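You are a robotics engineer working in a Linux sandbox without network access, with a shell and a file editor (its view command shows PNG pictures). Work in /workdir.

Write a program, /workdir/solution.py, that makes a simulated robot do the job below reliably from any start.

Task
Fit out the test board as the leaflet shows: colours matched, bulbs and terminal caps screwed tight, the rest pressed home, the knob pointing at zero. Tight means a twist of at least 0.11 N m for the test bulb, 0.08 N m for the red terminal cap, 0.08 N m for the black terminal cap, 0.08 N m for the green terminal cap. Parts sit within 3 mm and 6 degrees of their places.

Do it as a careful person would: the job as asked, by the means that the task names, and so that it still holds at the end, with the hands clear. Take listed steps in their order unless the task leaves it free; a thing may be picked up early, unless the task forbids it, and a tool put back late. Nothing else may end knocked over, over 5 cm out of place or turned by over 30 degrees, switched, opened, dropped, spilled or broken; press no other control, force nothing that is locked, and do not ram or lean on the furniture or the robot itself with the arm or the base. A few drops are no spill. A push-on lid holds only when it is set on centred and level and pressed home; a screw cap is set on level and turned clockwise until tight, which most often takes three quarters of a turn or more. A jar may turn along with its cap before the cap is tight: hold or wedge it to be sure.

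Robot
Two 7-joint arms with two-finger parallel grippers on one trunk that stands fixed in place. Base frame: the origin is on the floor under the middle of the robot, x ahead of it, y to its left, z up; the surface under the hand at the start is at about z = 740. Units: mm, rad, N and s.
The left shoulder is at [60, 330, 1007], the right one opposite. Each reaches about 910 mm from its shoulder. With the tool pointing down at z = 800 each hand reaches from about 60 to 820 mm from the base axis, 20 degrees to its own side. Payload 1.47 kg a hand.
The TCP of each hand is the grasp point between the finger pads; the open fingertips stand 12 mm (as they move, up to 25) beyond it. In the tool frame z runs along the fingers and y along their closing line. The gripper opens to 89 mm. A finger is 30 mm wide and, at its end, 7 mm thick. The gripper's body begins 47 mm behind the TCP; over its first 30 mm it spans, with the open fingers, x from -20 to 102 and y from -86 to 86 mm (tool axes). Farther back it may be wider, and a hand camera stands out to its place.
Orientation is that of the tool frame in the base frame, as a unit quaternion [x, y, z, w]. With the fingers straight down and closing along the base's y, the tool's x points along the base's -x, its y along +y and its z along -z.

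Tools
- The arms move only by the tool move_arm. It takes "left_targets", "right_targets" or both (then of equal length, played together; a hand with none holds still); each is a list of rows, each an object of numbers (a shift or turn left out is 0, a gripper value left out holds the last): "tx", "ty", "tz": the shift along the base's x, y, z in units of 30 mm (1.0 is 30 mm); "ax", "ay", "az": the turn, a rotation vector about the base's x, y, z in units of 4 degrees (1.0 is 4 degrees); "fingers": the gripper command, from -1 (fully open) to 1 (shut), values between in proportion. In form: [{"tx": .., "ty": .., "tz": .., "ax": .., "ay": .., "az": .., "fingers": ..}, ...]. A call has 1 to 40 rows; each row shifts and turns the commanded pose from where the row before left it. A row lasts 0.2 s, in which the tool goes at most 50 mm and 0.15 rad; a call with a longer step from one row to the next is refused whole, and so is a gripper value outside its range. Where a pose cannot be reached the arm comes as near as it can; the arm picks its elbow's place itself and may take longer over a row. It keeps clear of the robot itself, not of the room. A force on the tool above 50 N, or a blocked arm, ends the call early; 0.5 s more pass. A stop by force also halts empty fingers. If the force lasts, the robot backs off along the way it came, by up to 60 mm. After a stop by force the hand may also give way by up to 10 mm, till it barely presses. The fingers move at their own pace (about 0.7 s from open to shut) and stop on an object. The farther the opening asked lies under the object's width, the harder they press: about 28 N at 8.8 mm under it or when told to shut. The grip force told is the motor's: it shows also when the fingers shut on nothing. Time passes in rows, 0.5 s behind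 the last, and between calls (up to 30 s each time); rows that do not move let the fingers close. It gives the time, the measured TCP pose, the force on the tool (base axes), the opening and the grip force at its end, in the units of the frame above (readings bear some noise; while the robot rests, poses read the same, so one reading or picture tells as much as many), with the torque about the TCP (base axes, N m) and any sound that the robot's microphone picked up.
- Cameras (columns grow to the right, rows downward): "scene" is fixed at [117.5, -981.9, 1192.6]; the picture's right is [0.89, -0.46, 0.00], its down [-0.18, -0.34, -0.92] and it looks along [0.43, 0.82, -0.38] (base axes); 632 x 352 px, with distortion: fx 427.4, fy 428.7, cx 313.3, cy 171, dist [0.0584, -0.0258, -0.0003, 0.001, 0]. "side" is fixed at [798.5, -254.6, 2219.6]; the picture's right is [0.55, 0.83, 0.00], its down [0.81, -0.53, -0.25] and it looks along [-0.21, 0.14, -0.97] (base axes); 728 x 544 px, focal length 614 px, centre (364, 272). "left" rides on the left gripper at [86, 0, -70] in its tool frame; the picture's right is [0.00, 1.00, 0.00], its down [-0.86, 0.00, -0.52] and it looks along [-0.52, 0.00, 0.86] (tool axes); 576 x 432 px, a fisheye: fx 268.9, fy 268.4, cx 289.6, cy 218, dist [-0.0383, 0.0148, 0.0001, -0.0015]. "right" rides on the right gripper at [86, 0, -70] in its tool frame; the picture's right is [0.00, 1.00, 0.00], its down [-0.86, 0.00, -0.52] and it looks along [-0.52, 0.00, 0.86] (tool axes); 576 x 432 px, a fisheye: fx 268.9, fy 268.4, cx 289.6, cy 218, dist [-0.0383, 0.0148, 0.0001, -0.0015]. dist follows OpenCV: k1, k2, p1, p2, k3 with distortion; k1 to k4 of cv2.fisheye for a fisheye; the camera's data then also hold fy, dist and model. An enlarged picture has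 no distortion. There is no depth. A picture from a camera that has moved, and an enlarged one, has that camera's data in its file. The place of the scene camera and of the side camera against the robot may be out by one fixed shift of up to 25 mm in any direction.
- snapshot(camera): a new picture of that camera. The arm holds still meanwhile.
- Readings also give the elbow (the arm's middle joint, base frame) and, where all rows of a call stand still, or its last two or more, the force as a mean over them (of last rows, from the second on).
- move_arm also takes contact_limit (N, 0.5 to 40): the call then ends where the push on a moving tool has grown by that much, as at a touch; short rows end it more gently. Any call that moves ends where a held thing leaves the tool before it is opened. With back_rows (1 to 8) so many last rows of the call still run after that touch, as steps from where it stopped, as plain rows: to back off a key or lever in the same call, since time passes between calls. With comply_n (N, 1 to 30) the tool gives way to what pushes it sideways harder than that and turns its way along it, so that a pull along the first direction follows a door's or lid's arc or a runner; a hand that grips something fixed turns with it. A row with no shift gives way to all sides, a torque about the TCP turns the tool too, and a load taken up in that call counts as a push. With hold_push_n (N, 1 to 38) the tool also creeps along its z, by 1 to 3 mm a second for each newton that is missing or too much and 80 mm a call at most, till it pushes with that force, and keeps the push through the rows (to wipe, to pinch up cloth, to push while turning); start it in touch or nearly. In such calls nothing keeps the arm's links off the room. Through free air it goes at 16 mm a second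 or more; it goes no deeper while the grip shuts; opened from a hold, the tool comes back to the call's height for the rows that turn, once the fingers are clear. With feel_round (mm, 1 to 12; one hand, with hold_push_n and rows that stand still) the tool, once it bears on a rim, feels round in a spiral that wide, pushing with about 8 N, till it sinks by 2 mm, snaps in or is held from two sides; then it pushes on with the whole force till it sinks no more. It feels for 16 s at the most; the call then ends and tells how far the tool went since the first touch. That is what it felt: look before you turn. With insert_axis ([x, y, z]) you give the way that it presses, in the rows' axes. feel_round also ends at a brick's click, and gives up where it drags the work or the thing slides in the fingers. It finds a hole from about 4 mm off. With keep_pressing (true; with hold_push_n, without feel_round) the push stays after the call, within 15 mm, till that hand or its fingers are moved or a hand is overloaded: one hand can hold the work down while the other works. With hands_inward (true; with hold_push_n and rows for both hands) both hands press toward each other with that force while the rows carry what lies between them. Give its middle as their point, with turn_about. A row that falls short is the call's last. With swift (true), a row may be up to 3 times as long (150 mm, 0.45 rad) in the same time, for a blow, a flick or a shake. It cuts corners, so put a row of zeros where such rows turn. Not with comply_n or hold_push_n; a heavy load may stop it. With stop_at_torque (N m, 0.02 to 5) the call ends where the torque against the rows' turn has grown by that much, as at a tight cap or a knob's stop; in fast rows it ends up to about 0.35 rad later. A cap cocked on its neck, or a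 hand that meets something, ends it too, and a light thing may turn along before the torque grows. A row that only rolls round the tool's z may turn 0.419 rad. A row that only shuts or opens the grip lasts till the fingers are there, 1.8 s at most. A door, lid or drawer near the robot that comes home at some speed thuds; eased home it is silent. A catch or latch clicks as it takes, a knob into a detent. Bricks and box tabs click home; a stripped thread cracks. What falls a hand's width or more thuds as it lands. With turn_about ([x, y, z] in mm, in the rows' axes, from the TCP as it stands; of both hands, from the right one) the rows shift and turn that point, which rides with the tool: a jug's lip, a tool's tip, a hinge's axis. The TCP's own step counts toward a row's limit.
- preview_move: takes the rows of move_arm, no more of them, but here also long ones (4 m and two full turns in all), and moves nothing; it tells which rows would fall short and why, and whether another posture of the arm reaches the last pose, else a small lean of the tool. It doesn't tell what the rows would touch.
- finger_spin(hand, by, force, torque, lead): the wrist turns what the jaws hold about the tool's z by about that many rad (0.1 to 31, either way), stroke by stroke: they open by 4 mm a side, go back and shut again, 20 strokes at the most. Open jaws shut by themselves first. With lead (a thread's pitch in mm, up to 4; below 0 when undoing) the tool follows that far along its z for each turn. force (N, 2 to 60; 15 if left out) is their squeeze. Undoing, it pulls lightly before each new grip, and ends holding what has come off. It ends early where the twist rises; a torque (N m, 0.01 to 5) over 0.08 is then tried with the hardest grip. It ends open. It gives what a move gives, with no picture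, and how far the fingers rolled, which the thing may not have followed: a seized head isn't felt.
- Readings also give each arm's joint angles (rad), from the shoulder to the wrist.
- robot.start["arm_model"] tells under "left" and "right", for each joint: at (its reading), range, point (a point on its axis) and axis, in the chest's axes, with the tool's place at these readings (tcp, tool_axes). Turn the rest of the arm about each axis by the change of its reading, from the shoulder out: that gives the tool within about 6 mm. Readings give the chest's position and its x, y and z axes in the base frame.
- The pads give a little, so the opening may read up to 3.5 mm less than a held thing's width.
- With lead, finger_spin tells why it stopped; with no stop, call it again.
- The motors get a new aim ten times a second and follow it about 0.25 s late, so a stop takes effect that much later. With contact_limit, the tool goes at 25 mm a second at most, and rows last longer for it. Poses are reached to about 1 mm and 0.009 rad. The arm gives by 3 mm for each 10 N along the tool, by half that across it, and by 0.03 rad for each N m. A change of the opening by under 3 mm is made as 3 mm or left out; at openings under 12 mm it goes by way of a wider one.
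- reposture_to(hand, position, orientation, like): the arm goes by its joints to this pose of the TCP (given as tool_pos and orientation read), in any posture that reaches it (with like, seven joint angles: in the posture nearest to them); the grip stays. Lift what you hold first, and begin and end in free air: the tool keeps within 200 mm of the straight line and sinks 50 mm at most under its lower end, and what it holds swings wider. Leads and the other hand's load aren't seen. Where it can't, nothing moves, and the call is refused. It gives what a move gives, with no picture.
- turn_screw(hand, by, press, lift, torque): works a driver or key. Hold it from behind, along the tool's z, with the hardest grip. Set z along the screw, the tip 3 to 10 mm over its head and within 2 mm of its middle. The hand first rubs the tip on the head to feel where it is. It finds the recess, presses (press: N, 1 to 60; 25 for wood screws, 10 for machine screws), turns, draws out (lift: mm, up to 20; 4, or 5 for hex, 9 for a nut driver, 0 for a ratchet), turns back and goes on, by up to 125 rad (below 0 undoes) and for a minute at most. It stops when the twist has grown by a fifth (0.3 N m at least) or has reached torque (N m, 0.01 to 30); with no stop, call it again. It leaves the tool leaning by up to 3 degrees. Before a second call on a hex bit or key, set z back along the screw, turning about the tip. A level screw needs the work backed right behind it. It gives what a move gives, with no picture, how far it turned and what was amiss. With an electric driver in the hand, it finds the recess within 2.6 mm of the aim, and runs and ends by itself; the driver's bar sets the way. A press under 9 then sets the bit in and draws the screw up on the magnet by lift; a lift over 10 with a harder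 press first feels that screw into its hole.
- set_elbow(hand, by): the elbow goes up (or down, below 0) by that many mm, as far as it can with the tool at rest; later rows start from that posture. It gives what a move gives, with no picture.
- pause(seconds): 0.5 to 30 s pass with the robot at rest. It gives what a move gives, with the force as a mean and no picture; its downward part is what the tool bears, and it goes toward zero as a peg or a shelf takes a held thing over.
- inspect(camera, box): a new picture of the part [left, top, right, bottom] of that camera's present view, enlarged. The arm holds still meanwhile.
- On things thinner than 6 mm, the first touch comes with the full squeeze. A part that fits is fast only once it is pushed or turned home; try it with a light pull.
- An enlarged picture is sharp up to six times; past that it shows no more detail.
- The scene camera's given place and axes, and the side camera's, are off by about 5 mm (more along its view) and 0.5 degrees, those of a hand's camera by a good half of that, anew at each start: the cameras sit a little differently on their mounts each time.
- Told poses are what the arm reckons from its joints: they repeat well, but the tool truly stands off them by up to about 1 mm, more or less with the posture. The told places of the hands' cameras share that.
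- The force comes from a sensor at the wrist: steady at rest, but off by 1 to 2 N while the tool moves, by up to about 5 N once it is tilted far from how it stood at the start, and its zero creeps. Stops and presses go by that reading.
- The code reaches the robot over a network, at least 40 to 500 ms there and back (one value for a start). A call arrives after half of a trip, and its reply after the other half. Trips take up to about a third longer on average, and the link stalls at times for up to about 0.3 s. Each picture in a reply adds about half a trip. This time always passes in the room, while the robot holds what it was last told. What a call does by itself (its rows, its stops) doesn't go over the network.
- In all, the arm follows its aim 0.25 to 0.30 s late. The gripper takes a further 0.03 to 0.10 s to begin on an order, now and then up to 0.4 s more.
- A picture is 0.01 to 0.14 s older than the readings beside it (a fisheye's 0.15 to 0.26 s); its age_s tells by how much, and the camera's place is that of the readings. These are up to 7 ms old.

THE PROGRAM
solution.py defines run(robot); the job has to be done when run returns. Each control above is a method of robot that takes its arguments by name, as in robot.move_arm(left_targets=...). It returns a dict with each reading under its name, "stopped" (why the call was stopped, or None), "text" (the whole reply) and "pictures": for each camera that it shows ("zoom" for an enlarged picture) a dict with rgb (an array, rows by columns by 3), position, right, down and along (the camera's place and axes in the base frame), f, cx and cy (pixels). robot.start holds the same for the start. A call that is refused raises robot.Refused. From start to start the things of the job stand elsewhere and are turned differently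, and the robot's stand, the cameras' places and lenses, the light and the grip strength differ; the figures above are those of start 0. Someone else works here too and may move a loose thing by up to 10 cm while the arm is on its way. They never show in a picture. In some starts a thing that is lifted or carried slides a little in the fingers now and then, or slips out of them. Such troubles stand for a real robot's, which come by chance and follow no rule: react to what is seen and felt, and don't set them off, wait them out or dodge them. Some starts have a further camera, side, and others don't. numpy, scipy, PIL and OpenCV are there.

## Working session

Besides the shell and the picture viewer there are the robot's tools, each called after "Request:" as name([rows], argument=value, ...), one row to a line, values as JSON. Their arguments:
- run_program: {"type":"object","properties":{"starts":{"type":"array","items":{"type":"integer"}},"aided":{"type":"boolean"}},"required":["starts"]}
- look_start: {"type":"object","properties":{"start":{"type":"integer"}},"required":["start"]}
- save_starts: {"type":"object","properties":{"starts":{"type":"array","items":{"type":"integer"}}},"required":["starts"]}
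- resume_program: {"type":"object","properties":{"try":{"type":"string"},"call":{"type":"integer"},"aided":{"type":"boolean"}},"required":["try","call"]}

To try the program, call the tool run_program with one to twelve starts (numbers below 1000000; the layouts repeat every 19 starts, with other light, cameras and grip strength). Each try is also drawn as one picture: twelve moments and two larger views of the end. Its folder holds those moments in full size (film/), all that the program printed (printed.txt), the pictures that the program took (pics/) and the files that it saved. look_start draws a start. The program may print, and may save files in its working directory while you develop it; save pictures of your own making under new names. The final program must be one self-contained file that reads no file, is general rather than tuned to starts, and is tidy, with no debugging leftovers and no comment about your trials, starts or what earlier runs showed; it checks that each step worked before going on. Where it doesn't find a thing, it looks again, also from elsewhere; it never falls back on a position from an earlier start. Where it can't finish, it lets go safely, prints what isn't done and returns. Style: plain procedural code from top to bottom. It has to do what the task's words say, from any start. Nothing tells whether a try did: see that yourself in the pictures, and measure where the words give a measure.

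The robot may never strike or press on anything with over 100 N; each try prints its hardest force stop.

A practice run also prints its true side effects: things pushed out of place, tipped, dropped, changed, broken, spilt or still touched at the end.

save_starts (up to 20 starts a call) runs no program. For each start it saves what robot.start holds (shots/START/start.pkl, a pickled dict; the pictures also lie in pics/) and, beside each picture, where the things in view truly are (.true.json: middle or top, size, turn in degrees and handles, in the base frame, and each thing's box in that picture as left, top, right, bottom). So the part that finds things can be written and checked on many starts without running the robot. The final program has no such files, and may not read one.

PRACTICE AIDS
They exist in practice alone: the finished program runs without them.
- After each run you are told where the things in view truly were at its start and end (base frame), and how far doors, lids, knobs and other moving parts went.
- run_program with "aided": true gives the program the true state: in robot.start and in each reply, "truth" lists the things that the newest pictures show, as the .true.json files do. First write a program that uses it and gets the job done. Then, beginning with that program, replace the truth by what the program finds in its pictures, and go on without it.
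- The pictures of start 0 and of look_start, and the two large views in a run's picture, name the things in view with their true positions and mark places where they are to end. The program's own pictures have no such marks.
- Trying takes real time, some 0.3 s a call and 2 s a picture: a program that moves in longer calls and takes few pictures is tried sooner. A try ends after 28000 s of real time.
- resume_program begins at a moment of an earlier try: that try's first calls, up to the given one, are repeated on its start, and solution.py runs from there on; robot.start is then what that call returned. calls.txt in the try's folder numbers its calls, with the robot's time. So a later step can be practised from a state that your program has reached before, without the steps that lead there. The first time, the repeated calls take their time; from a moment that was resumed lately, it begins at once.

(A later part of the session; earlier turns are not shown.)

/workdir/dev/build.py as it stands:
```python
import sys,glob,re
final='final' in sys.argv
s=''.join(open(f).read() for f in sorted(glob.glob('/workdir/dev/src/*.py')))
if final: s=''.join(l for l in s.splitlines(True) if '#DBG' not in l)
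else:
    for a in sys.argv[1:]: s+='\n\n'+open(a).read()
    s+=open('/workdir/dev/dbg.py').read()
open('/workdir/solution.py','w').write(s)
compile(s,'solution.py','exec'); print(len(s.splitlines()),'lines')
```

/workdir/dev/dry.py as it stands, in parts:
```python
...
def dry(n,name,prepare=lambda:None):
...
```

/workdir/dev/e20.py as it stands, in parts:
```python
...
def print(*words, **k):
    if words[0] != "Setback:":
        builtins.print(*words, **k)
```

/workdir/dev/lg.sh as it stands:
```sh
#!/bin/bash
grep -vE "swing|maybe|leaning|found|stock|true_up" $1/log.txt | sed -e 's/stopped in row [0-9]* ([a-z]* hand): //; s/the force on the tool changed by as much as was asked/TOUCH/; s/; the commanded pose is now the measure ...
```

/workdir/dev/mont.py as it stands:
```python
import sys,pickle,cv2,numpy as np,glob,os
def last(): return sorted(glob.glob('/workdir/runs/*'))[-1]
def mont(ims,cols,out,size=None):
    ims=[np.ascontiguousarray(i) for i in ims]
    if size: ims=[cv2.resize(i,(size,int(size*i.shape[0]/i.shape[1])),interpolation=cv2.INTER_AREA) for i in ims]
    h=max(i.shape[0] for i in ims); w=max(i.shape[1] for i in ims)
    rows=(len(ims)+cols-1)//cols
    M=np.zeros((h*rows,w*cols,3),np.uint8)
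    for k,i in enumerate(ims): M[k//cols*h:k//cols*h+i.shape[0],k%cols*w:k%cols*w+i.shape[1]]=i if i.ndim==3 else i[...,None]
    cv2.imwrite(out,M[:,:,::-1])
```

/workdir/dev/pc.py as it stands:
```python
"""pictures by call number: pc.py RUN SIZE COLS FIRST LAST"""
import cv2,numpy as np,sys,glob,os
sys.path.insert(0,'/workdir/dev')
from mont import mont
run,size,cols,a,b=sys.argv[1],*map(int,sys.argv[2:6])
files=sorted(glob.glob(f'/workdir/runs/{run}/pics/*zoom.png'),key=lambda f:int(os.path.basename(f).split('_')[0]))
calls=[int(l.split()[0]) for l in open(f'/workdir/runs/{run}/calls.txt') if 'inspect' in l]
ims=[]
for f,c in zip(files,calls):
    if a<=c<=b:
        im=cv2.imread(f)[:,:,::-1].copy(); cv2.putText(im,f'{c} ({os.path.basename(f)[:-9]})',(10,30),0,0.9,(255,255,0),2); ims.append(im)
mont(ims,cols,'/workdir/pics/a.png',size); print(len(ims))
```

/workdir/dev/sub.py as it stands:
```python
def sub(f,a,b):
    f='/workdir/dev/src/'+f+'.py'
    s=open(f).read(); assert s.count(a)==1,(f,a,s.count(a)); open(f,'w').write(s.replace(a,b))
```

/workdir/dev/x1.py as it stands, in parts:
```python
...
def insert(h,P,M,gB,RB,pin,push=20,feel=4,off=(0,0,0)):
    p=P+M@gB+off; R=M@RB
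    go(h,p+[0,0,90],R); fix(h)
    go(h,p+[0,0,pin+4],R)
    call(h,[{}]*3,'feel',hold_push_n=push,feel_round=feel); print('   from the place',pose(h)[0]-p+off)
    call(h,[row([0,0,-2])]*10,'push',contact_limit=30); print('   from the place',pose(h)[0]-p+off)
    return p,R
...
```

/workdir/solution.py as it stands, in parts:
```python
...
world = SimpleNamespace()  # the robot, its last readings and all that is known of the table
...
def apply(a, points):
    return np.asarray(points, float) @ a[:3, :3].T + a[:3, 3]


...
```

Request:
run_program(starts=[4,0])

```text
start 4: the program ran to its end; ended at 349 s after 151 calls; force stops 0; side effects: none; picture: runs/063_start4/film.png
truly, at the start (base frame, mm): test bulb middle [739.0, 418.0, 764.0], turned -38.0 degrees; test bulb middle [852.0, 343.0, 759.0], turned -13.0 degrees; fuse carrier middle [683.0, -298.0, 754.0], turned -8.0 degrees; fuse carrier middle [404.0, -207.0, 752.0], turned -79.0 degrees; black capacitor middle [527.0, 312.0, 752.0], turned -75.0 degrees; shorting link middle [431.0, 601.0, 746.0], turned -40.0 degrees; yellow capacitor middle [667.0, 313.0, 753.0], turned 68.0 degrees; shorting link middle [513.0, 562.0, 746.0], turned -14.0 degrees; blue capacitor middle [715.0, 289.0, 755.0], turned 84.0 degrees; shorting link middle [652.0, 588.0, 746.0], turned 155.0 degrees; red capacitor middle [755.0, 544.0, 756.0], turned -58.0 degrees; shorting link middle [404.0, 267.0, 746.0], turned -24.0 degrees; regulator knob middle [476.0, -164.0, 749.0], turned -113.0 degrees; orange lens middle [394.0, -23.0, 748.0], turned -81.0 degrees; green lens middle [664.0, -378.0, 748.0], turned 96.0 degrees; red terminal cap middle [411.0, -102.0, 749.0], turned 99.0 degrees
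truly, at the end (base frame, mm): test bulb middle [649.0, 235.0, 816.0], turned -44.0 degrees; test bulb middle [852.0, 343.0, 759.0], turned -13.0 degrees; fuse carrier middle [683.0, -298.0, 754.0], turned -8.0 degrees; fuse carrier middle [404.0, -207.0, 752.0], turned -79.0 degrees; black capacitor middle [527.0, 312.0, 752.0], turned -75.0 degrees; shorting link middle [431.0, 601.0, 746.0], turned -40.0 degrees; yellow capacitor middle [667.0, 313.0, 753.0], turned 68.0 degrees; shorting link middle [513.0, 562.0, 746.0], turned -14.0 degrees; blue capacitor middle [715.0, 289.0, 755.0], turned 84.0 degrees; shorting link middle [652.0, 588.0, 746.0], turned 155.0 degrees; red capacitor middle [755.0, 544.0, 756.0], turned -58.0 degrees; shorting link middle [404.0, 267.0, 746.0], turned -24.0 degrees; regulator knob middle [476.0, -164.0, 749.0], turned -113.0 degrees; orange lens middle [394.0, -23.0, 748.0], turned -81.0 degrees; green lens middle [664.0, -378.0, 748.0], turned 96.0 degrees; red terminal cap middle [411.0, -102.0, 749.0], turned 99.0 degrees
Setback: the bulb is not held as it should be
True
cpu 70

start 0: the program ran to its end; ended at 421 s after 153 calls; force stops 0; side effects: none; picture: runs/063_start0/film.png
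truly, at the start (base frame, mm): test bulb middle [682.0, 314.0, 759.0], turned 134.0 degrees; test bulb middle [727.0, 92.0, 759.0], turned 22.0 degrees; fuse carrier middle [353.0, -230.0, 752.0], turned 28.0 degrees; fuse carrier middle [809.0, -402.0, 752.0], turned -63.0 degrees; black capacitor middle [352.0, 219.0, 752.0], turned 66.0 degrees; shorting link middle [377.0, -90.0, 746.0], turned 131.0 degrees; yellow capacitor middle [750.0, 236.0, 753.0], turned -98.0 degrees; shorting link middle [383.0, 406.0, 746.0], turned 158.0 degrees; blue capacitor middle [312.0, 41.0, 755.0], turned 123.0 degrees; shorting link middle [584.0, 431.0, 746.0], turned 65.0 degrees; red capacitor middle [533.0, 172.0, 756.0], turned 55.0 degrees; shorting link middle [512.0, 399.0, 746.0], turned 169.0 degrees; regulator knob middle [403.0, -356.0, 749.0], turned -16.0 degrees; orange lens middle [678.0, -295.0, 748.0], turned -98.0 degrees; green lens middle [505.0, -600.0, 748.0], turned -159.0 degrees; red terminal cap middle [533.0, -312.0, 749.0], turned 167.0 degrees
truly, at the end (base frame, mm): test bulb middle [599.0, 85.0, 816.0], turned -37.0 degrees; test bulb middle [727.0, 92.0, 759.0], turned 22.0 degrees; fuse carrier middle [353.0, -230.0, 752.0], turned 28.0 degrees; fuse carrier middle [809.0, -402.0, 752.0], turned -63.0 degrees; black capacitor middle [352.0, 219.0, 752.0], turned 66.0 degrees; shorting link middle [377.0, -90.0, 746.0], turned 131.0 degrees; yellow capacitor middle [750.0, 236.0, 753.0], turned -98.0 degrees; shorting link middle [383.0, 406.0, 746.0], turned 158.0 degrees; blue capacitor middle [312.0, 41.0, 755.0], turned 123.0 degrees; shorting link middle [584.0, 431.0, 746.0], turned 65.0 degrees; red capacitor middle [533.0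, 172.0, 756.0], turned 55.0 degrees; shorting link middle [512.0, 399.0, 746.0], turned 169.0 degrees; regulator knob middle [403.0, -356.0, 749.0], turned -16.0 degrees; orange lens middle [678.0, -295.0, 748.0], turned -98.0 degrees; green lens middle [505.0, -600.0, 748.0], turned -159.0 degrees; red terminal cap middle [533.0, -312.0, 749.0], turned 167.0 degrees
Setback: the bulb is not held as it should be
True
cpu 59
```

```bash
cd /workdir && for s in 4 0; do bash dev/lg.sh runs/063_start$s | grep -vE "pins|examine|bore|rack|sink|cl5" | cut -c1-150 | head -60; done
```

```text
[71 108] PICK bulb left carry [738.54 418.42 765.01] cost 36.10 z [ 0.37 0.62 -0.69] w 25.85 37.85
[74 141] hover bulb fit 1.05 0.85 moved [-0.32 -1.78 -0.2 ] [-0.03 -0.13 -1.46]
[77 149] axis in tool [0.81 0. 0.59]
[80 156] MARK
[81 157] depth -2.23 [0.1 0.4 0.9]
[82 158] depth -2.13 [-1.3 1.1 5.3]
[83 160] depth -2.03 [-2.8 2.3 10.2]
[85 164] left {cl4} [384.9 78.3 808. ] F [-0.1, 0.2, -0.2] w 25.10 TOUCH
[85 164] touch depth -2.23 [-0.1 0.2 0.2]
[86 165] left {cl4} [384.6 78.2 808. ] F [0.1, 0.0, 0.4] w 25.10 TOUCH
[86 165] touch depth -2.23 [0.1 0. 0.8]
[87 166] left {cl4} [384.9 78.8 807.9] F [-0.4, 0.3, 0.6] w 25.10 TOUCH
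[87 166] touch depth -2.13 [-0.4 0.3 1. ]
[88 167] left {cl4} [385. 78.6 807.9] F [-0.2, 0.0, 0.6] w 25.10 TOUCH
[88 167] touch depth -2.13 [-0.2 0. 1. ]
[91 169] PASS bulb left side
[91 169] meeting [630. 100. 849.66] 0.08 [np.float64(0.9), np.float64(1.3)]
[99 178] swivel 0.29 0.84 [ 0.19 -51.2 0.02]
[99 178] grip bulb left 2 fit 0.84 foot moved [ 3.7 -0.17 -6.13] turned [ 0.19 -51.2 0.02] SLID
[99 178] SETBACK the bulb is not held as it should be 
[100 178] grip bulb left 1 fit 0.74 foot moved [ 0.73 0. -1.08] turned [-0. -1.01 0. ] 
[100 178] PUT bulb left [406. 43.4 752.32] z [ 0. 0.77 -0.64]
[106 194] grip bulb left 1 fit 1.18 foot moved [-1.16 0. 0.25] turned [-0. 0.45 0. ] 
[107 199] left {cl4} [406.2 43.1 773.2] F [-0.4, -0.4, 1.8] w 25.10 
[109 202] PICK bulb right side [406. 80. 759.44] cost 10.61 z [ 0. 0.19 -0.98] w 26.00 44.00
[113 212] hover bulb fit 1.05 0.87 moved [ 1.05 -2.83 -0.45] [-0.44 -0. -0.13]
[116 220] PASS bulb right side
[116 220] meeting [630. 50. 849.66] 0.08 [np.float64(1.3), np.float64(1.4)]
[123 227] swivel 0.62 0.66 [-0.23 -6. 0.42]
[123 227] grip bulb right 2 fit 0.62 foot moved [-1.65 -0.27 1.82] turned [-0.05 -0.61 -0.45] SLID
[129 239] grip bulb left 2 fit 0.76 foot moved [ 0.55 -0.04 0.07] turned [0.08 0.79 0. ] 
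[129 239] SET bulb left [648.98 235.39 778.16] cost 0.05
[132 246] grip bulb left 1 fit 1.07 foot moved [-0.17 0.11 0.26] turned [-0.12 -0.1 0. ] 
[133 249] over [ 0.08 -0.33 24.23]
[140 258] eased [-0.62 -0.03 14.23] F [-0.2 0. 0.1] []
[141 258] grip bulb left 1 fit 0.85 foot moved [-0.11 -0.1 -0.1 ] turned [0.11 0.02 0. ] 
[141 258] sits 11.73 (np.float64(0.6698018947638983), np.float64(0.1084998228137597))
[144 334] > finger_spin left {'by': 22, 'force': 15, 'torque': 0.15, 'lead': 3.6} [648.7 235. 849.1] F [0.1, -0.1, -0.1] w 65.10 fingers rolled: 17.82
[147 342] left {cl4} [649.4 235.3 877.9] F [-0.4, 0.2, 0.6] w 0.00 TOUCH
[147 342] touch at 0.41 []
[150 345] seated bulb 1.43 [0.03 0.02 1.16] [-0.01 0.1 -0.09]
[70 135] PICK bulb left carry [681.72 313.34 759.97] cost 49.42 z [ 0.07 -0.79 -0.61] w 25.83 30.83
[73 171] hover bulb fit 1.19 0.87 moved [-0.25 0.67 -0.22] [ 0.05 -0.11 1.98]
[76 180] axis in tool [ 0.81 -0. 0.59]
[80 192] MARK
[81 194] depth -2.19 [-0.1 0. -0.1]
[82 195] depth -0.19 [-0.2 0.3 0.1]
[83 197] depth -0.09 [-1.2 0.9 6.1]
[84 199] depth -0.09 [-1.9 1.9 12.2]
[86 204] left {cl4} [331.9 122.2 807.7] F [-0.8, 0.5, 0.9] w 25.70 TOUCH
[86 204] touch depth -0.09 [-0.5 0.4 1. ]
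[87 205] left {cl4} [331.8 122.1 807.7] F [-0.4, 0.3, 0.5] w 25.70 TOUCH
[87 205] touch depth -0.09 [-0.1 0.2 0.6]
[88 207] left {cl4} [331.4 122.1 807.6] F [-1.0, 0.1, 1.2] w 25.70 TOUCH
[88 207] touch depth 0.01 [-0.7 0. 1.3]
[89 208] left {cl4} [331.2 121.6 807.7] F [-1.0, 0.1, 0.8] w 25.70 TOUCH
[89 208] touch depth -0.09 [-0.7 0. 0.9]
[92 211] PASS bulb left side
[92 211] meeting [630. 250. 850.08] 0.05 [np.float64(0.9), np.float64(1.3)]
[100 222] swivel 0.37 1.07 [ -0.24 -50.55 -1.02]
[100 222] grip bulb left 2 fit 1.07 foot moved [ 2.97 0.93 -8.61] turned [ -0.24 -50.55 -1.02] SLID
[100 222] SETBACK the bulb is not held as it should be 
[101 222] grip bulb left 1 fit 1.18 foot moved [-0.51 0. 1.04] turned [0. 0.48 0. ] 
[101 222] PUT bulb left [350. 99.4 752.73] z [ 0. 0.76 -0.65]
[106 241] grip bulb left 1 fit 1.15 foot moved [-0.22 0. 1.18] turned [ 0. -0.01 -0. ] 
[107 246] left {cl4} [349.4 100.7 777. ] F [-0.5, 0.2, 0.2] w 25.20 TOUCH
[109 250] PICK bulb right side [350. 136. 759.84] cost 10.63 z [ 0. 0.19 -0.98] w 26.00 44.00
[113 262] hover bulb fit 1.19 0.92 moved [-1.33 1.21 -0.1 ] [-0.18 -0.05 -0.77]
[116 272] PASS bulb right side
[116 272] meeting [590. 300. 850.08] 0.06 [np.float64(1.7), np.float64(1.1)]
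[121 280] grip bulb right 2 fit 0.99 foot moved [ 1.79 -0.32 1.59] turned [ 0.06 -0.19 -0.68] SLID
[129 293] swivel 0.70 0.63 [ 0.56 0.75 -0.13]
[129 293] grip bulb left 2 fit 0.70 foot moved [-0.34 -0.2 0.33] turned [ 0.17 1. -0.02] 
[129 293] SET bulb left [598.77 85.53 778.58] cost 0.04
[133 307] grip bulb left 1 fit 1.06 foot moved [ 0.63 -0.08 -0.67] turned [0.08 0.45 0. ] 
[134 311] over [ 0.31 -0.21 24.65]
[142 324] eased [-1.49 0.69 12.25] F [1. 0.7 1.1] []
[143 324] grip bulb left 1 fit 0.92 foot moved [ 1.04 -0.51 -1.55] turned [ 0.56 0.09 -0. ] 
[143 324] sits 9.74 (np.float64(1.6795324137588201), np.float64(0.4256371198984678))
[146 402] > finger_spin left {'by': 22, 'force': 15, 'torque': 0.15, 'lead': 3.6} [598.3 85. 847.9] F [-0.4, 0.2, -0.1] w 65.30 fingers rolled: 17.802
[149 412] left {cl4} [599.2 85.4 877.8] F [-0.7, 0.2, 0.6] w 0.00 TOUCH
[149 412] touch at -0.11 []
[152 416] seated bulb 1.46 [ 0.03 -0. 0.75] [0.02 0.12 0.02]
```

```bash
cd /workdir && for r in $(grep -l "stops so far: 1" runs/04[5-9]*/log.txt runs/05*/log.txt 2>/dev/null); do echo $r; done; grep -l "50 N\|too high\|above 50" runs/04[3-9]*/log.txt runs/05*/log.txt | head -20; grep -n -B7 -A4 "50 N" runs/056_start385/log.txt | cut -c1-260 | head -40
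```

```text
runs/043_start314/log.txt
runs/043_start317/log.txt
runs/043_start321/log.txt
runs/048_start325/log.txt
runs/049_start333/log.txt
runs/049_start338/log.txt
runs/049_start339/log.txt
runs/049_start342/log.txt
runs/049_start343/log.txt
runs/049_start356/log.txt
runs/055_start12/log.txt
runs/055_start4/log.txt
runs/055_start5/log.txt
runs/055_start7/log.txt
runs/056_start385/log.txt
374-[360 801]    > move_arm right {'contact_limit': 4} [531.6  87.4 864.6] F [-0.9, -0.7, 0.1] w 0.00 stopped in row 12 (right hand): the force on the tool changed by as much as was asked
375-[360 801]   touch at 4.02 []
376-[361 802]      sink 4.00 [-0.6   0.    7.92] F [0.4 0.5 4.4] []
377-[362 803]      sink 4.00 [-0.3  -0.1   7.92] F [-0.1  0.3  9.3] []
378-[363 805]      sink 4.00 [0.2  0.   7.82] F [-0.5 -0.4 14.2] []
379-[364 806]      sink 4.00 [ 0.1  -0.3   7.82] F [-0.3 -0.7 19.3] []
380-[365 807]      sink 4.00 [ 0.2  -0.4   7.72] F [-0.6 -1.4 23.7] []
381:[366 809]    > move_arm right {} [530.8  86.2 860.5] F [-0.7, -0.9, 0.5] w 0.00 heard: snap | stopped in row 3 (right hand): the force on the tool passed its limit at 50 N (the readings are from after the stop); the commanded pose is now the measured one
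382-[369 812]   seated yellow capacitor 1.14 [0.07 0.42 2.29] [ 0.04 -0.17 -0.36]
383-[369 812] PICK blue capacitor left side [363.41  12.64 754.67] cost 7.51 z [ 0. -0. -1.] w 30.00 48.00
384-[369 812] swing right [ 363.09 -542.22 1007.  ] dq [-1.33 -0.94 -0.01  0.85  0.01  0.12  0.84]
385-[370 816] swing left [364.24   2.43 835.47] dq [ 1.44  0.48 -0.    0.03  0.02 -0.51 -0.68]
```

```bash
cd /workdir && for s in 376 382; do bash dev/lg.sh runs/056_start$s | grep -vE "examine|bore|cl5" | grep -B32 -A12 "did not go in" | grep -v sink | cut -c1-170; echo; done; sed -n '/^def pin_scores/,/^def find_bore/p' dev/src/f_fit.py
```

```text
[384 991] felt [ 0.01 -0.36 8.26] []
[389 998] right {} [580.2 86.3 838.1] F [1.3, -0.6, 21.2] w 26.90 heard: snap
[390 1000] eased [0.1 0.2 4.46] F [-0.8 -0.7 1.1] ['snap']
[394 1009] right {cl4} [581.7 86.9 860.2] F [0.5, -0.3, -0.3] w 0.00 TOUCH
[394 1009] touch at -0.18 ['snap']
[397 1012] seated yellow capacitor 1.14 [0.53 0.35 2.22] [ 0.38 -0.08 -0.2 ]
[397 1012] PICK blue capacitor left side [627.81 481.56 754.59] cost 7.52 z [ 0. -0. -1.] w 30.00 48.00
[399 1016] pins [4.01 0.26] 8 8
[399 1016] hover blue capacitor fit 1.21 1.44 moved [-0.15 0.25 -0.03] [-7.65 3.62 0.02]
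[402 1027] PASS blue capacitor left side
[402 1027] meeting [630. 250. 849.52] 0.06 [np.float64(1.0), np.float64(1.4)]
[407 1034] pins [ 8.28 -1.43] 0 0
[407 1034] grip blue capacitor left 2 fit 0.97 foot moved [-1.21 0.17 0.11] turned [-0.05 -0.8 0.29] 
[413 1046] pins [ 4.66 -0.6 ] 0 0
[413 1046] grip blue capacitor right 2 fit 1.16 foot moved [0.67 0.04 0.8 ] turned [-0.03 0.17 0.05] 
[413 1046] SET blue capacitor right [580.82 30.63 785.62] cost 0.19
[418 1055] grip blue capacitor right 1 fit 0.91 foot moved [-0.51 0. -0.08] turned [ 0. -0.17 0. ] 
[419 1059] over [ 1.08 0.23 11.93]
[424 1067] eased [-0.02 0.13 11.93] F [ 2.6 1.3 -0.3] []
[425 1085] right {push10, feel2} [580.7 30.6 848.4] F [1.7, -0.6, 8.0] w 29.40 went: [-0.3, 0.0, -0.1]
[425 1085] felt [-0.12 0.23 9.33] []
[426 1085] grip blue capacitor right 1 fit 0.86 foot moved [-0.02 0. 0.03] turned [-0. 0.02 0. ] 
[426 1085] sits 9.33 (np.float64(0.39085756558964196), np.float64(0.9252732994837919))
[428 1089] SETBACK the blue capacitor did not go in 
[428 1089] meeting [630. 250. 849.52] 0.06 [np.float64(1.4), np.float64(1.0)]
[434 1096] pins [ 5.08 -1.06] 4 4
[434 1096] grip blue capacitor right 2 fit 1.06 foot moved [-0.43 0.22 -0. ] turned [-0.35 -0.3 -4.16] 
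[434 1096] SET blue capacitor right [580.82 30.63 785.62] cost 0.18
[439 1106] grip blue capacitor right 1 fit 0.97 foot moved [-0.38 0. 0.04] turned [ 0. -0.11 0. ] 
[440 1110] over [ 0.13 0.23 12.23]
[445 1118] eased [ 0.43 0.23 10.13] F [3.1 1.3 0.7] []

[358 793] left {} [479.6 -11.8 839.4] F [2.5, -1.2, 17.9] w 26.60 heard: snap
[359 794] eased [-0.3 1. 3.76] F [ 1.5 -0.5 0.6] ['snap']
[363 802] left {cl4} [482. -12.7 860.9] F [-0.4, 0.6, 0.9] w 0.00 TOUCH
[363 802] touch at 0.25 ['snap']
[366 805] seated yellow capacitor 1.15 [-0.22 -0.57 2.68] [-0.34 -0.14 -0.09]
[366 805] PICK blue capacitor right side [323.52 -28.84 755.34] cost 10.52 z [-0.01 -0. -1. ] w 30.00 42.00
[370 812] pins [2.52 0.33] 4 4
[370 812] hover blue capacitor fit 1.22 1.36 moved [ 0.56 -0.21 0.01] [-3.81 -1.41 0.62]
[373 821] PASS blue capacitor right side
[373 821] meeting [630. 250. 849.79] 0.04 [np.float64(1.8), np.float64(1.1)]
[378 829] pins [ 7.77 -1.53] 0 0
[378 829] grip blue capacitor right 2 fit 0.99 foot moved [-0.92 -0.09 0.64] turned [-0.02 -0.11 -0.06] 
[384 839] pins [ 3.86 -1.64] 0 0
[384 839] grip blue capacitor left 2 fit 1.13 foot moved [ 0.58 -0.04 0.35] turned [0.11 0.16 0.01] 
[384 839] SET blue capacitor left [481.49 -68.26 785.89] cost 0.17
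[390 851] grip blue capacitor left 1 fit 1.09 foot moved [-1.17 0. -0.08] turned [ 0. -0.8 -0. ] 
[391 855] over [-0.08 -0.5 11.62]
[396 861] eased [-0.68 -0.4 11.82] F [-0.3 -1.3 0.5] []
[397 878] left {push10, feel2} [480.3 -67.6 847. ] F [1.0, -3.4, 5.7] w 29.50 went: [-0.7, 0.3, -0.2]
[397 878] felt [-1.28 -0.1 9.12] []
[398 878] grip blue capacitor left 1 fit 1.09 foot moved [-0.55 0. -0.21] turned [-0. -0.26 -0. ] 
[398 878] sits 9.13 (np.float64(0.9104736269181344), np.float64(1.1211198376657676))
[400 882] SETBACK the blue capacitor did not go in 
[400 882] meeting [630. 200. 849.79] 0.05 [np.float64(1.2), np.float64(1.4)]
[405 890] pins [ 5.36 -1.67] -4 -4
[405 890] grip blue capacitor left 2 fit 1.11 foot moved [-0.45 -0.01 0.47] turned [-0.07 -0.14 4.05] 
[405 890] SET blue capacitor left [481.49 -68.26 785.89] cost 0.15
[410 900] grip blue capacitor left 1 fit 1.10 foot moved [-0.56 0. -0.52] turned [ 0. -0.17 0. ] 
[411 904] over [ 0.45 -0.2 12.25]
[417 911] eased [-0.65 -0.3 9.45] F [ 2.5 -1.9 0.2] []

def pin_scores(kind, place, view):
    """For each of the ROLLS of a capacitor: how much a view shows thin things just where its pins would be."""
    foot = apply(place, -4 * Z)
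    zoom = 4 * apply(inverse(eye(view)), foot)[2] / view.f
    corner = project(view, foot) * zoom - 64
    crop = cv2.warpAffine(view.rgb, np.column_stack([zoom * np.eye(2), -corner]), (128, 128),
                          borderMode=cv2.BORDER_REPLICATE)
    crop = cv2.GaussianBlur(crop, (0, 0), 0.8)
    odd = np.linalg.norm(tones(view, crop) - tones(view, cv2.medianBlur(crop, 35)), axis=-1)
    odd = np.float32(odd / (odd + 0.12))
    behind, scores = apply(inverse(place), eye(view)[:3, 3])[2] > 0, []
    for roll in ROLLS:
        rolled = place @ turn(Z, roll)
        body, *two_pins = (project(view, apply(rolled, s.points)) * zoom - corner - 4 for s in kind.solids)
        mask = paint(paint(np.zeros((120, 120), np.float32), two_pins[0], 1), two_pins[1], 1)
        if behind:
            paint(mask, body, 0)
        pattern = mask - cv2.GaussianBlur(mask, (0, 0), 6)
        scores.append((cv2.matchTemplate(odd, pattern, cv2.TM_CCORR).max() - 0.04 * mask.sum()) / 16)
    return np.array(scores)


def find_pins(kind, place, views, doubt=np.inf):
    """A capacitor's pose rolled, and turned end for end if need be, so that its pins are where the views show them.

    The doubt tells by about how many degrees its roll may be off, unless the views clearly show more.
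    """
    ends = [place, end_for_end(kind, place)]
    scores = np.array([sum((pin_scores(kind, end, view) for view in views), 0 * ROLLS) for end in ends])
    end = (scores.max(1) + [1, 0]).argmax()
    roll = (scores[end] - np.minimum((ROLLS / doubt) ** 2, 3)).argmax()
    log("    pins", scores.max(1), ROLLS[scores[0].argmax()], ROLLS[roll])  #DBG
    return ends[end] @ turn(Z, ROLLS[roll])


def end_for_end(kind, place):
    return place @ shift(kind.top * Z) @ turn(X, 180)


def bore_score(kind, place, view):
    """By how much a view's brightness changes across the edge of a part's bore, less a half of what a bore gives."""
    if unit(apply(inverse(place), eye(view)[:3, 3]))[2] > -0.3:
        return 0.0
    rings = lathe([(0.8, 0), (1.25, 0)]) * (5.6 if kind.family == "lens" else 3.2)
    pixels = np.float32(project(view, apply(place, rings))).reshape(2, -1, 2)
    smooth = cv2.blur(np.float32(view.rgb), (3, 3))
    rgb = cv2.remap(smooth, pixels, None, cv2.INTER_LINEAR, borderMode=cv2.BORDER_REPLICATE)
    inner, outer = tones(view, rgb)[..., 2]
    return np.percentile(outer - inner if kind.family == "lens" else np.abs(outer - inner), 70) - 0.16


def find_bore(kind, place, views):
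```

```bash
cd /workdir && cat > dev/putstat.py <<'E'
import sys; sys.path.insert(0,'/workdir/dev')
from dry import *
_let=S.let_go
def let_go(hand,gap,own):
    k=W.held[hand].kind
    if own is not None and own[2,3]<770 and k.round:
        e=S.apply(own,k.middle)[0]-W.table_top[:,0].min(); print('   put',k.name,int(e),round(abs(own[1,2]),2),'risk %.2f'%(np.exp(-e/80)*abs(own[1,2])))
    _let(hand,gap,own)
S.let_go=let_go
for n in map(int,sys.argv[1:]): dry(n,n)
E
python3 dev/build.py && cp solution.py /tmp/frozen/solution.py && python3 - <<'E'
import sys; sys.path.insert(0,'/workdir/dev')
from sub import sub
sub('h_plan','''def better_place(kind, hand, grip, width, near):
    """A pose on the bare table where a hand can lay a part so gripped and from where it can go to its seat."""
''','''def near_edge(spot):
    """From 1, at the table's front edge, toward 0, far from it."""
    return np.exp((world.table_top[:, 0].min() - spot[0]) / 80)


def better_place(kind, hand, grip, width, near):
    """A pose on the bare table where a hand can lay a part so gripped and from where it can go to its seat.

    A round part is rather laid so that it would roll along the table's edge than toward it.
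    """
''')
sub('h_plan','''            if onward is not None and (best is None or count + room[0] + work + onward.cost < best[0]):
                best = count + room[0] + work + onward.cost, rest_pose
''','''            if onward is not None:
                cost = count + room[0] + work + onward.cost + 30 * kind.round * near_edge(spot) * abs(rest_pose[1, 2])
                best = (cost, rest_pose) if best is None or cost < best[0] else best
''')
sub('i_work','''    rolling_off = np.exp((world.table_top[:, 0].min() - spot[0]) / 80)
    return (0.05 + wedging + rolling_off) *''','''    return (0.05 + wedging + near_edge(spot)) *''')
E
python3 dev/build.py
(FROZEN=1 OMP_NUM_THREADS=1 python3 dev/putstat.py 0 1 2 3 4 5 6 7 8 9 10 11 12 13 15 16 17 > /tmp/p_old.txt 2>&1 &) ; OMP_NUM_THREADS=1 timeout 570 python3 dev/putstat.py 0 1 2 3 4 5 6 7 8 9 10 11 12 13 15 16 17 > /tmp/p_new.txt 2>&1; paste /tmp/p_old.txt /tmp/p_new.txt | cut -c1-170
```

```text
2539 lines
2547 lines
   put bulb 54 0.98 risk 0.50	   put bulb 54 0.0 risk 0.00
   put red capacitor 54 0.5 risk 0.25	   put red capacitor 54 0.0 risk 0.00
0  calls 339 time 848 cpu 27  	0  calls 338 time 845 cpu 27  
   put bulb 54 0.0 risk 0.00	   put bulb 54 0.0 risk 0.00
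   put bulb 54 0.98 risk 0.50	   put bulb 54 0.0 risk 0.00
   put yellow capacitor 54 0.5 risk 0.25	   put yellow capacitor 54 0.0 risk 0.00
   put blue capacitor 54 0.5 risk 0.25	   put blue capacitor 54 0.0 risk 0.00
1  calls 370 time 924 cpu 33  	1  calls 369 time 920 cpu 33  
   put black capacitor 62 0.87 risk 0.40	   put black capacitor 62 0.0 risk 0.00
   put yellow capacitor 62 0.5 risk 0.23	   put yellow capacitor 62 0.0 risk 0.00
   put green terminal cap 76 0.0 risk 0.00	   put green terminal cap 76 0.0 risk 0.00
2  calls 363 time 903 cpu 62  	2  calls 362 time 905 cpu 62  
   put blue capacitor 54 0.87 risk 0.44	   put blue capacitor 54 0.0 risk 0.00
3  calls 330 time 835 cpu 29  	3  calls 330 time 833 cpu 29  
   put bulb 62 0.49 risk 0.23	   put bulb 62 0.0 risk 0.00
   put bulb 62 0.49 risk 0.23	   put bulb 62 0.0 risk 0.00
   put black capacitor 62 0.5 risk 0.23	   put black capacitor 62 0.0 risk 0.00
   put yellow capacitor 62 0.87 risk 0.40	   put yellow capacitor 62 0.0 risk 0.00
   put blue capacitor 62 0.87 risk 0.40	   put blue capacitor 62 0.0 risk 0.00
4  calls 355 time 893 cpu 32  	4  calls 355 time 894 cpu 32  
   put bulb 54 0.85 risk 0.43	   put bulb 54 0.0 risk 0.00
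   put bulb 54 0.85 risk 0.43	   put bulb 54 0.0 risk 0.00
5  calls 347 time 876 cpu 36  	5  calls 348 time 887 cpu 37  
   put yellow capacitor 62 0.87 risk 0.40	   put yellow capacitor 62 0.0 risk 0.00
   put green lens 76 0.0 risk 0.00	   put green lens 76 0.0 risk 0.00
6  calls 324 time 810 cpu 48  	6  calls 325 time 811 cpu 47  
   put bulb 62 0.85 risk 0.39	   put bulb 62 0.0 risk 0.00
   put black capacitor 62 0.5 risk 0.23	   put black capacitor 62 0.0 risk 0.00
   put blue capacitor 62 0.87 risk 0.40	   put blue capacitor 62 0.0 risk 0.00
7  calls 352 time 895 cpu 33  	7  calls 353 time 896 cpu 32  
   put bulb 62 0.0 risk 0.00	   put bulb 62 0.0 risk 0.00
   put bulb 62 0.85 risk 0.39	   put bulb 62 0.0 risk 0.00
   put black capacitor 62 0.5 risk 0.23	   put black capacitor 62 0.0 risk 0.00
8  calls 347 time 877 cpu 29  	8  calls 347 time 877 cpu 29  
   put yellow capacitor 66 1.0 risk 0.44	   put yellow capacitor 66 0.5 risk 0.22
   put black capacitor 66 0.87 risk 0.38	   put black capacitor 66 0.0 risk 0.00
9  calls 371 time 933 cpu 39  {'link had to be dragged free': 1}	9  calls 371 time 934 cpu 40  {'link had to be dragged free': 1}
   put bulb 406 0.98 risk 0.01	   put bulb 406 0.85 risk 0.01
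   put red capacitor 56 0.0 risk 0.00	   put red capacitor 56 0.0 risk 0.00
   put knob 70 0.0 risk 0.00	   put knob 70 0.0 risk 0.00
   put red terminal cap 70 0.0 risk 0.00	   put red terminal cap 70 0.0 risk 0.00
   put black terminal cap 70 0.0 risk 0.00	   put black terminal cap 70 0.0 risk 0.00
10  calls 359 time 908 cpu 78  	10  calls 359 time 908 cpu 77  
   put bulb 62 0.98 risk 0.45	   put bulb 62 0.0 risk 0.00
   put bulb 62 0.98 risk 0.45	   put bulb 62 0.0 risk 0.00
   put green lens 76 0.0 risk 0.00	   put green lens 76 0.0 risk 0.00
11  calls 372 time 954 cpu 83  	11  calls 371 time 949 cpu 83  
```

```bash
cd /workdir && pkill -f putstat; awk '$1>=309 && $1<560 {printf "%s%s ", ($1%10==0? $1":":""),substr($4,1,1)}' runs/058_start396/calls.txt; echo; python3 dev/pc.py 058_start396 200 8 350 420
```

```text
f 310:f m m m m r r m r i 320:m i m i m i m i m i 330:r i m i m i m i m i 340:m i m m r i m i m i 350:m i m i m i r i m i 360:m i m i m i m i m r 370:i m i m i m i m i m 380:i r i m i m i m i m 390:i m i m r i m i m i 400:m i m i m i r i m i 410:m i m i m i m i m r 420:i m i m i m i m i m 430:i r i m i m i m i m 440:i m i m r i m i m i 450:m i m i m i r i m i 460:m i m i m i m i m r 470:i m i m i m i m i m 480:i m i m i m i m i m 490:i m i m r i m i m i 500:m i m i m i r i m i 510:m i m i m i m i m r 520:i m m m r m r r i i 530:m m m m i i r r i m 540:m m m m m m m m m m 550:m m m m m m m m m r 
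34
```

View /workdir/pics/a.png

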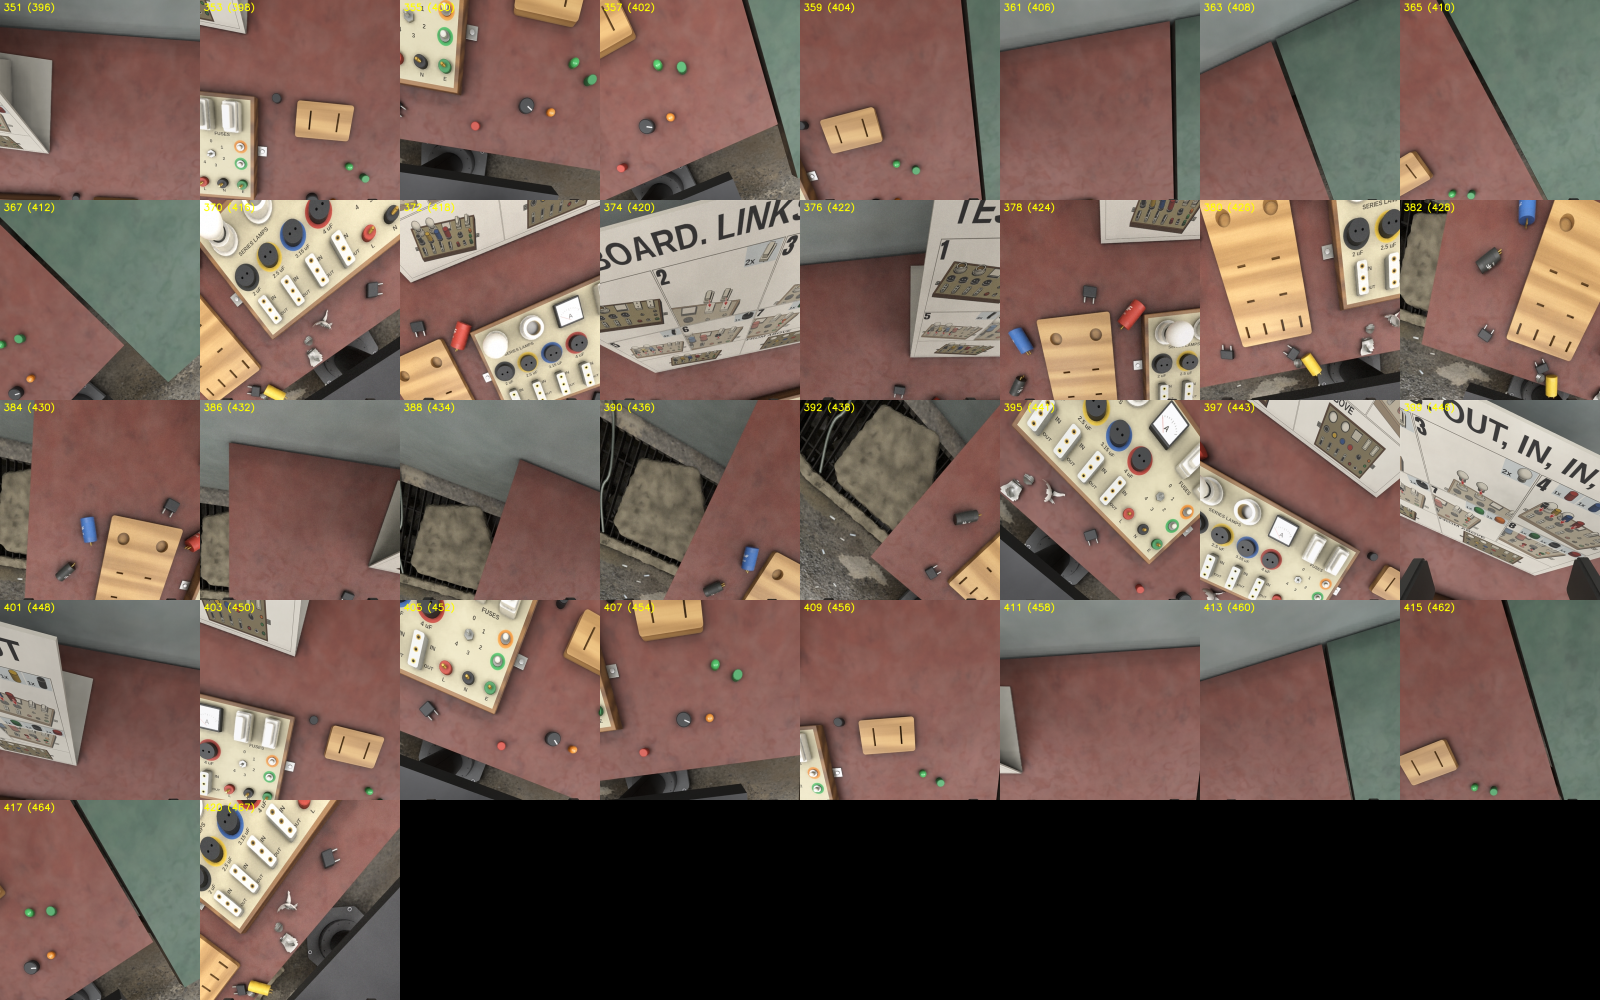

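```bash
cd /workdir && awk '$1>=555 && $1<800 {printf "%s%s ", ($1%10==0? $1":":""),substr($4,1,1)}' runs/058_start396/calls.txt; echo; awk '$1>=555 && $1<600 {printf "%s:%s:%s ", $1,$2,substr($4,1,4)}' runs/058_start396/calls.txt; python3 dev/pc.py 058_start396 300 5 555 640; grep -B8 "did not get there" runs/04[3-9]*/log.txt runs/05*/log.txt | cut -c1-260 | head -60
```

```text
m m m m r 560:i m m m m m m m m m 570:i r i m m m m m i m 580:m m r r r r r i i m 590:m m m i i r r m r m 600:i m m m m m m m m m 610:m m m m m m m m m m 620:r i m m m r r r i i 630:m m m m i i r m r m 640:i m m m m m m m m m 650:m m m m m m m m m r 660:i m m m r m r i i m 670:m m m i i r m r m i 680:m m m m m m m m m m 690:m m m m i m m m m m 700:m m m m m m m m r r 710:i m m m r r r r m r 720:i i m m m m i i r r 730:m r m i m m m m m m 740:m m i m m m m m m m 750:m m m r r r i m m m 760:r m r r i i m m m m 770:i i r m r m i m m m 780:m m m m i m m m m m 790:m m m m m m m m r i 
555:1066.6:move 556:1070.4:move 557:1072.0:move 558:1073.4:move 559:1076.2:repo 560:1076.3:insp 561:1081.1:move 562:1082.9:move 563:1085.0:move 564:1086.4:move 565:1087.4:move 566:1088.4:move 567:1089.3:move 568:1090.3:move 569:1091.3:move 570:1091.5:insp 571:1095.6:repo 572:1095.8:insp 573:1100.1:move 574:1101.2:move 575:1103.1:move 576:1104.0:move 577:1105.3:move 578:1105.5:insp 579:1110.3:move 580:1111.9:move 581:1114.0:move 582:1115.7:repo 583:1117.2:repo 584:1118.6:repo 585:1120.1:repo 586:1123.5:repo 587:1123.7:insp 588:1124.0:insp 589:1129.7:move 590:1131.0:move 591:1132.1:move 592:1134.2:move 593:1134.3:insp 594:1134.6:insp 595:1137.7:repo 596:1140.2:repo 597:1141.5:move 598:1146.2:repo 599:1147.7:move 15
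```

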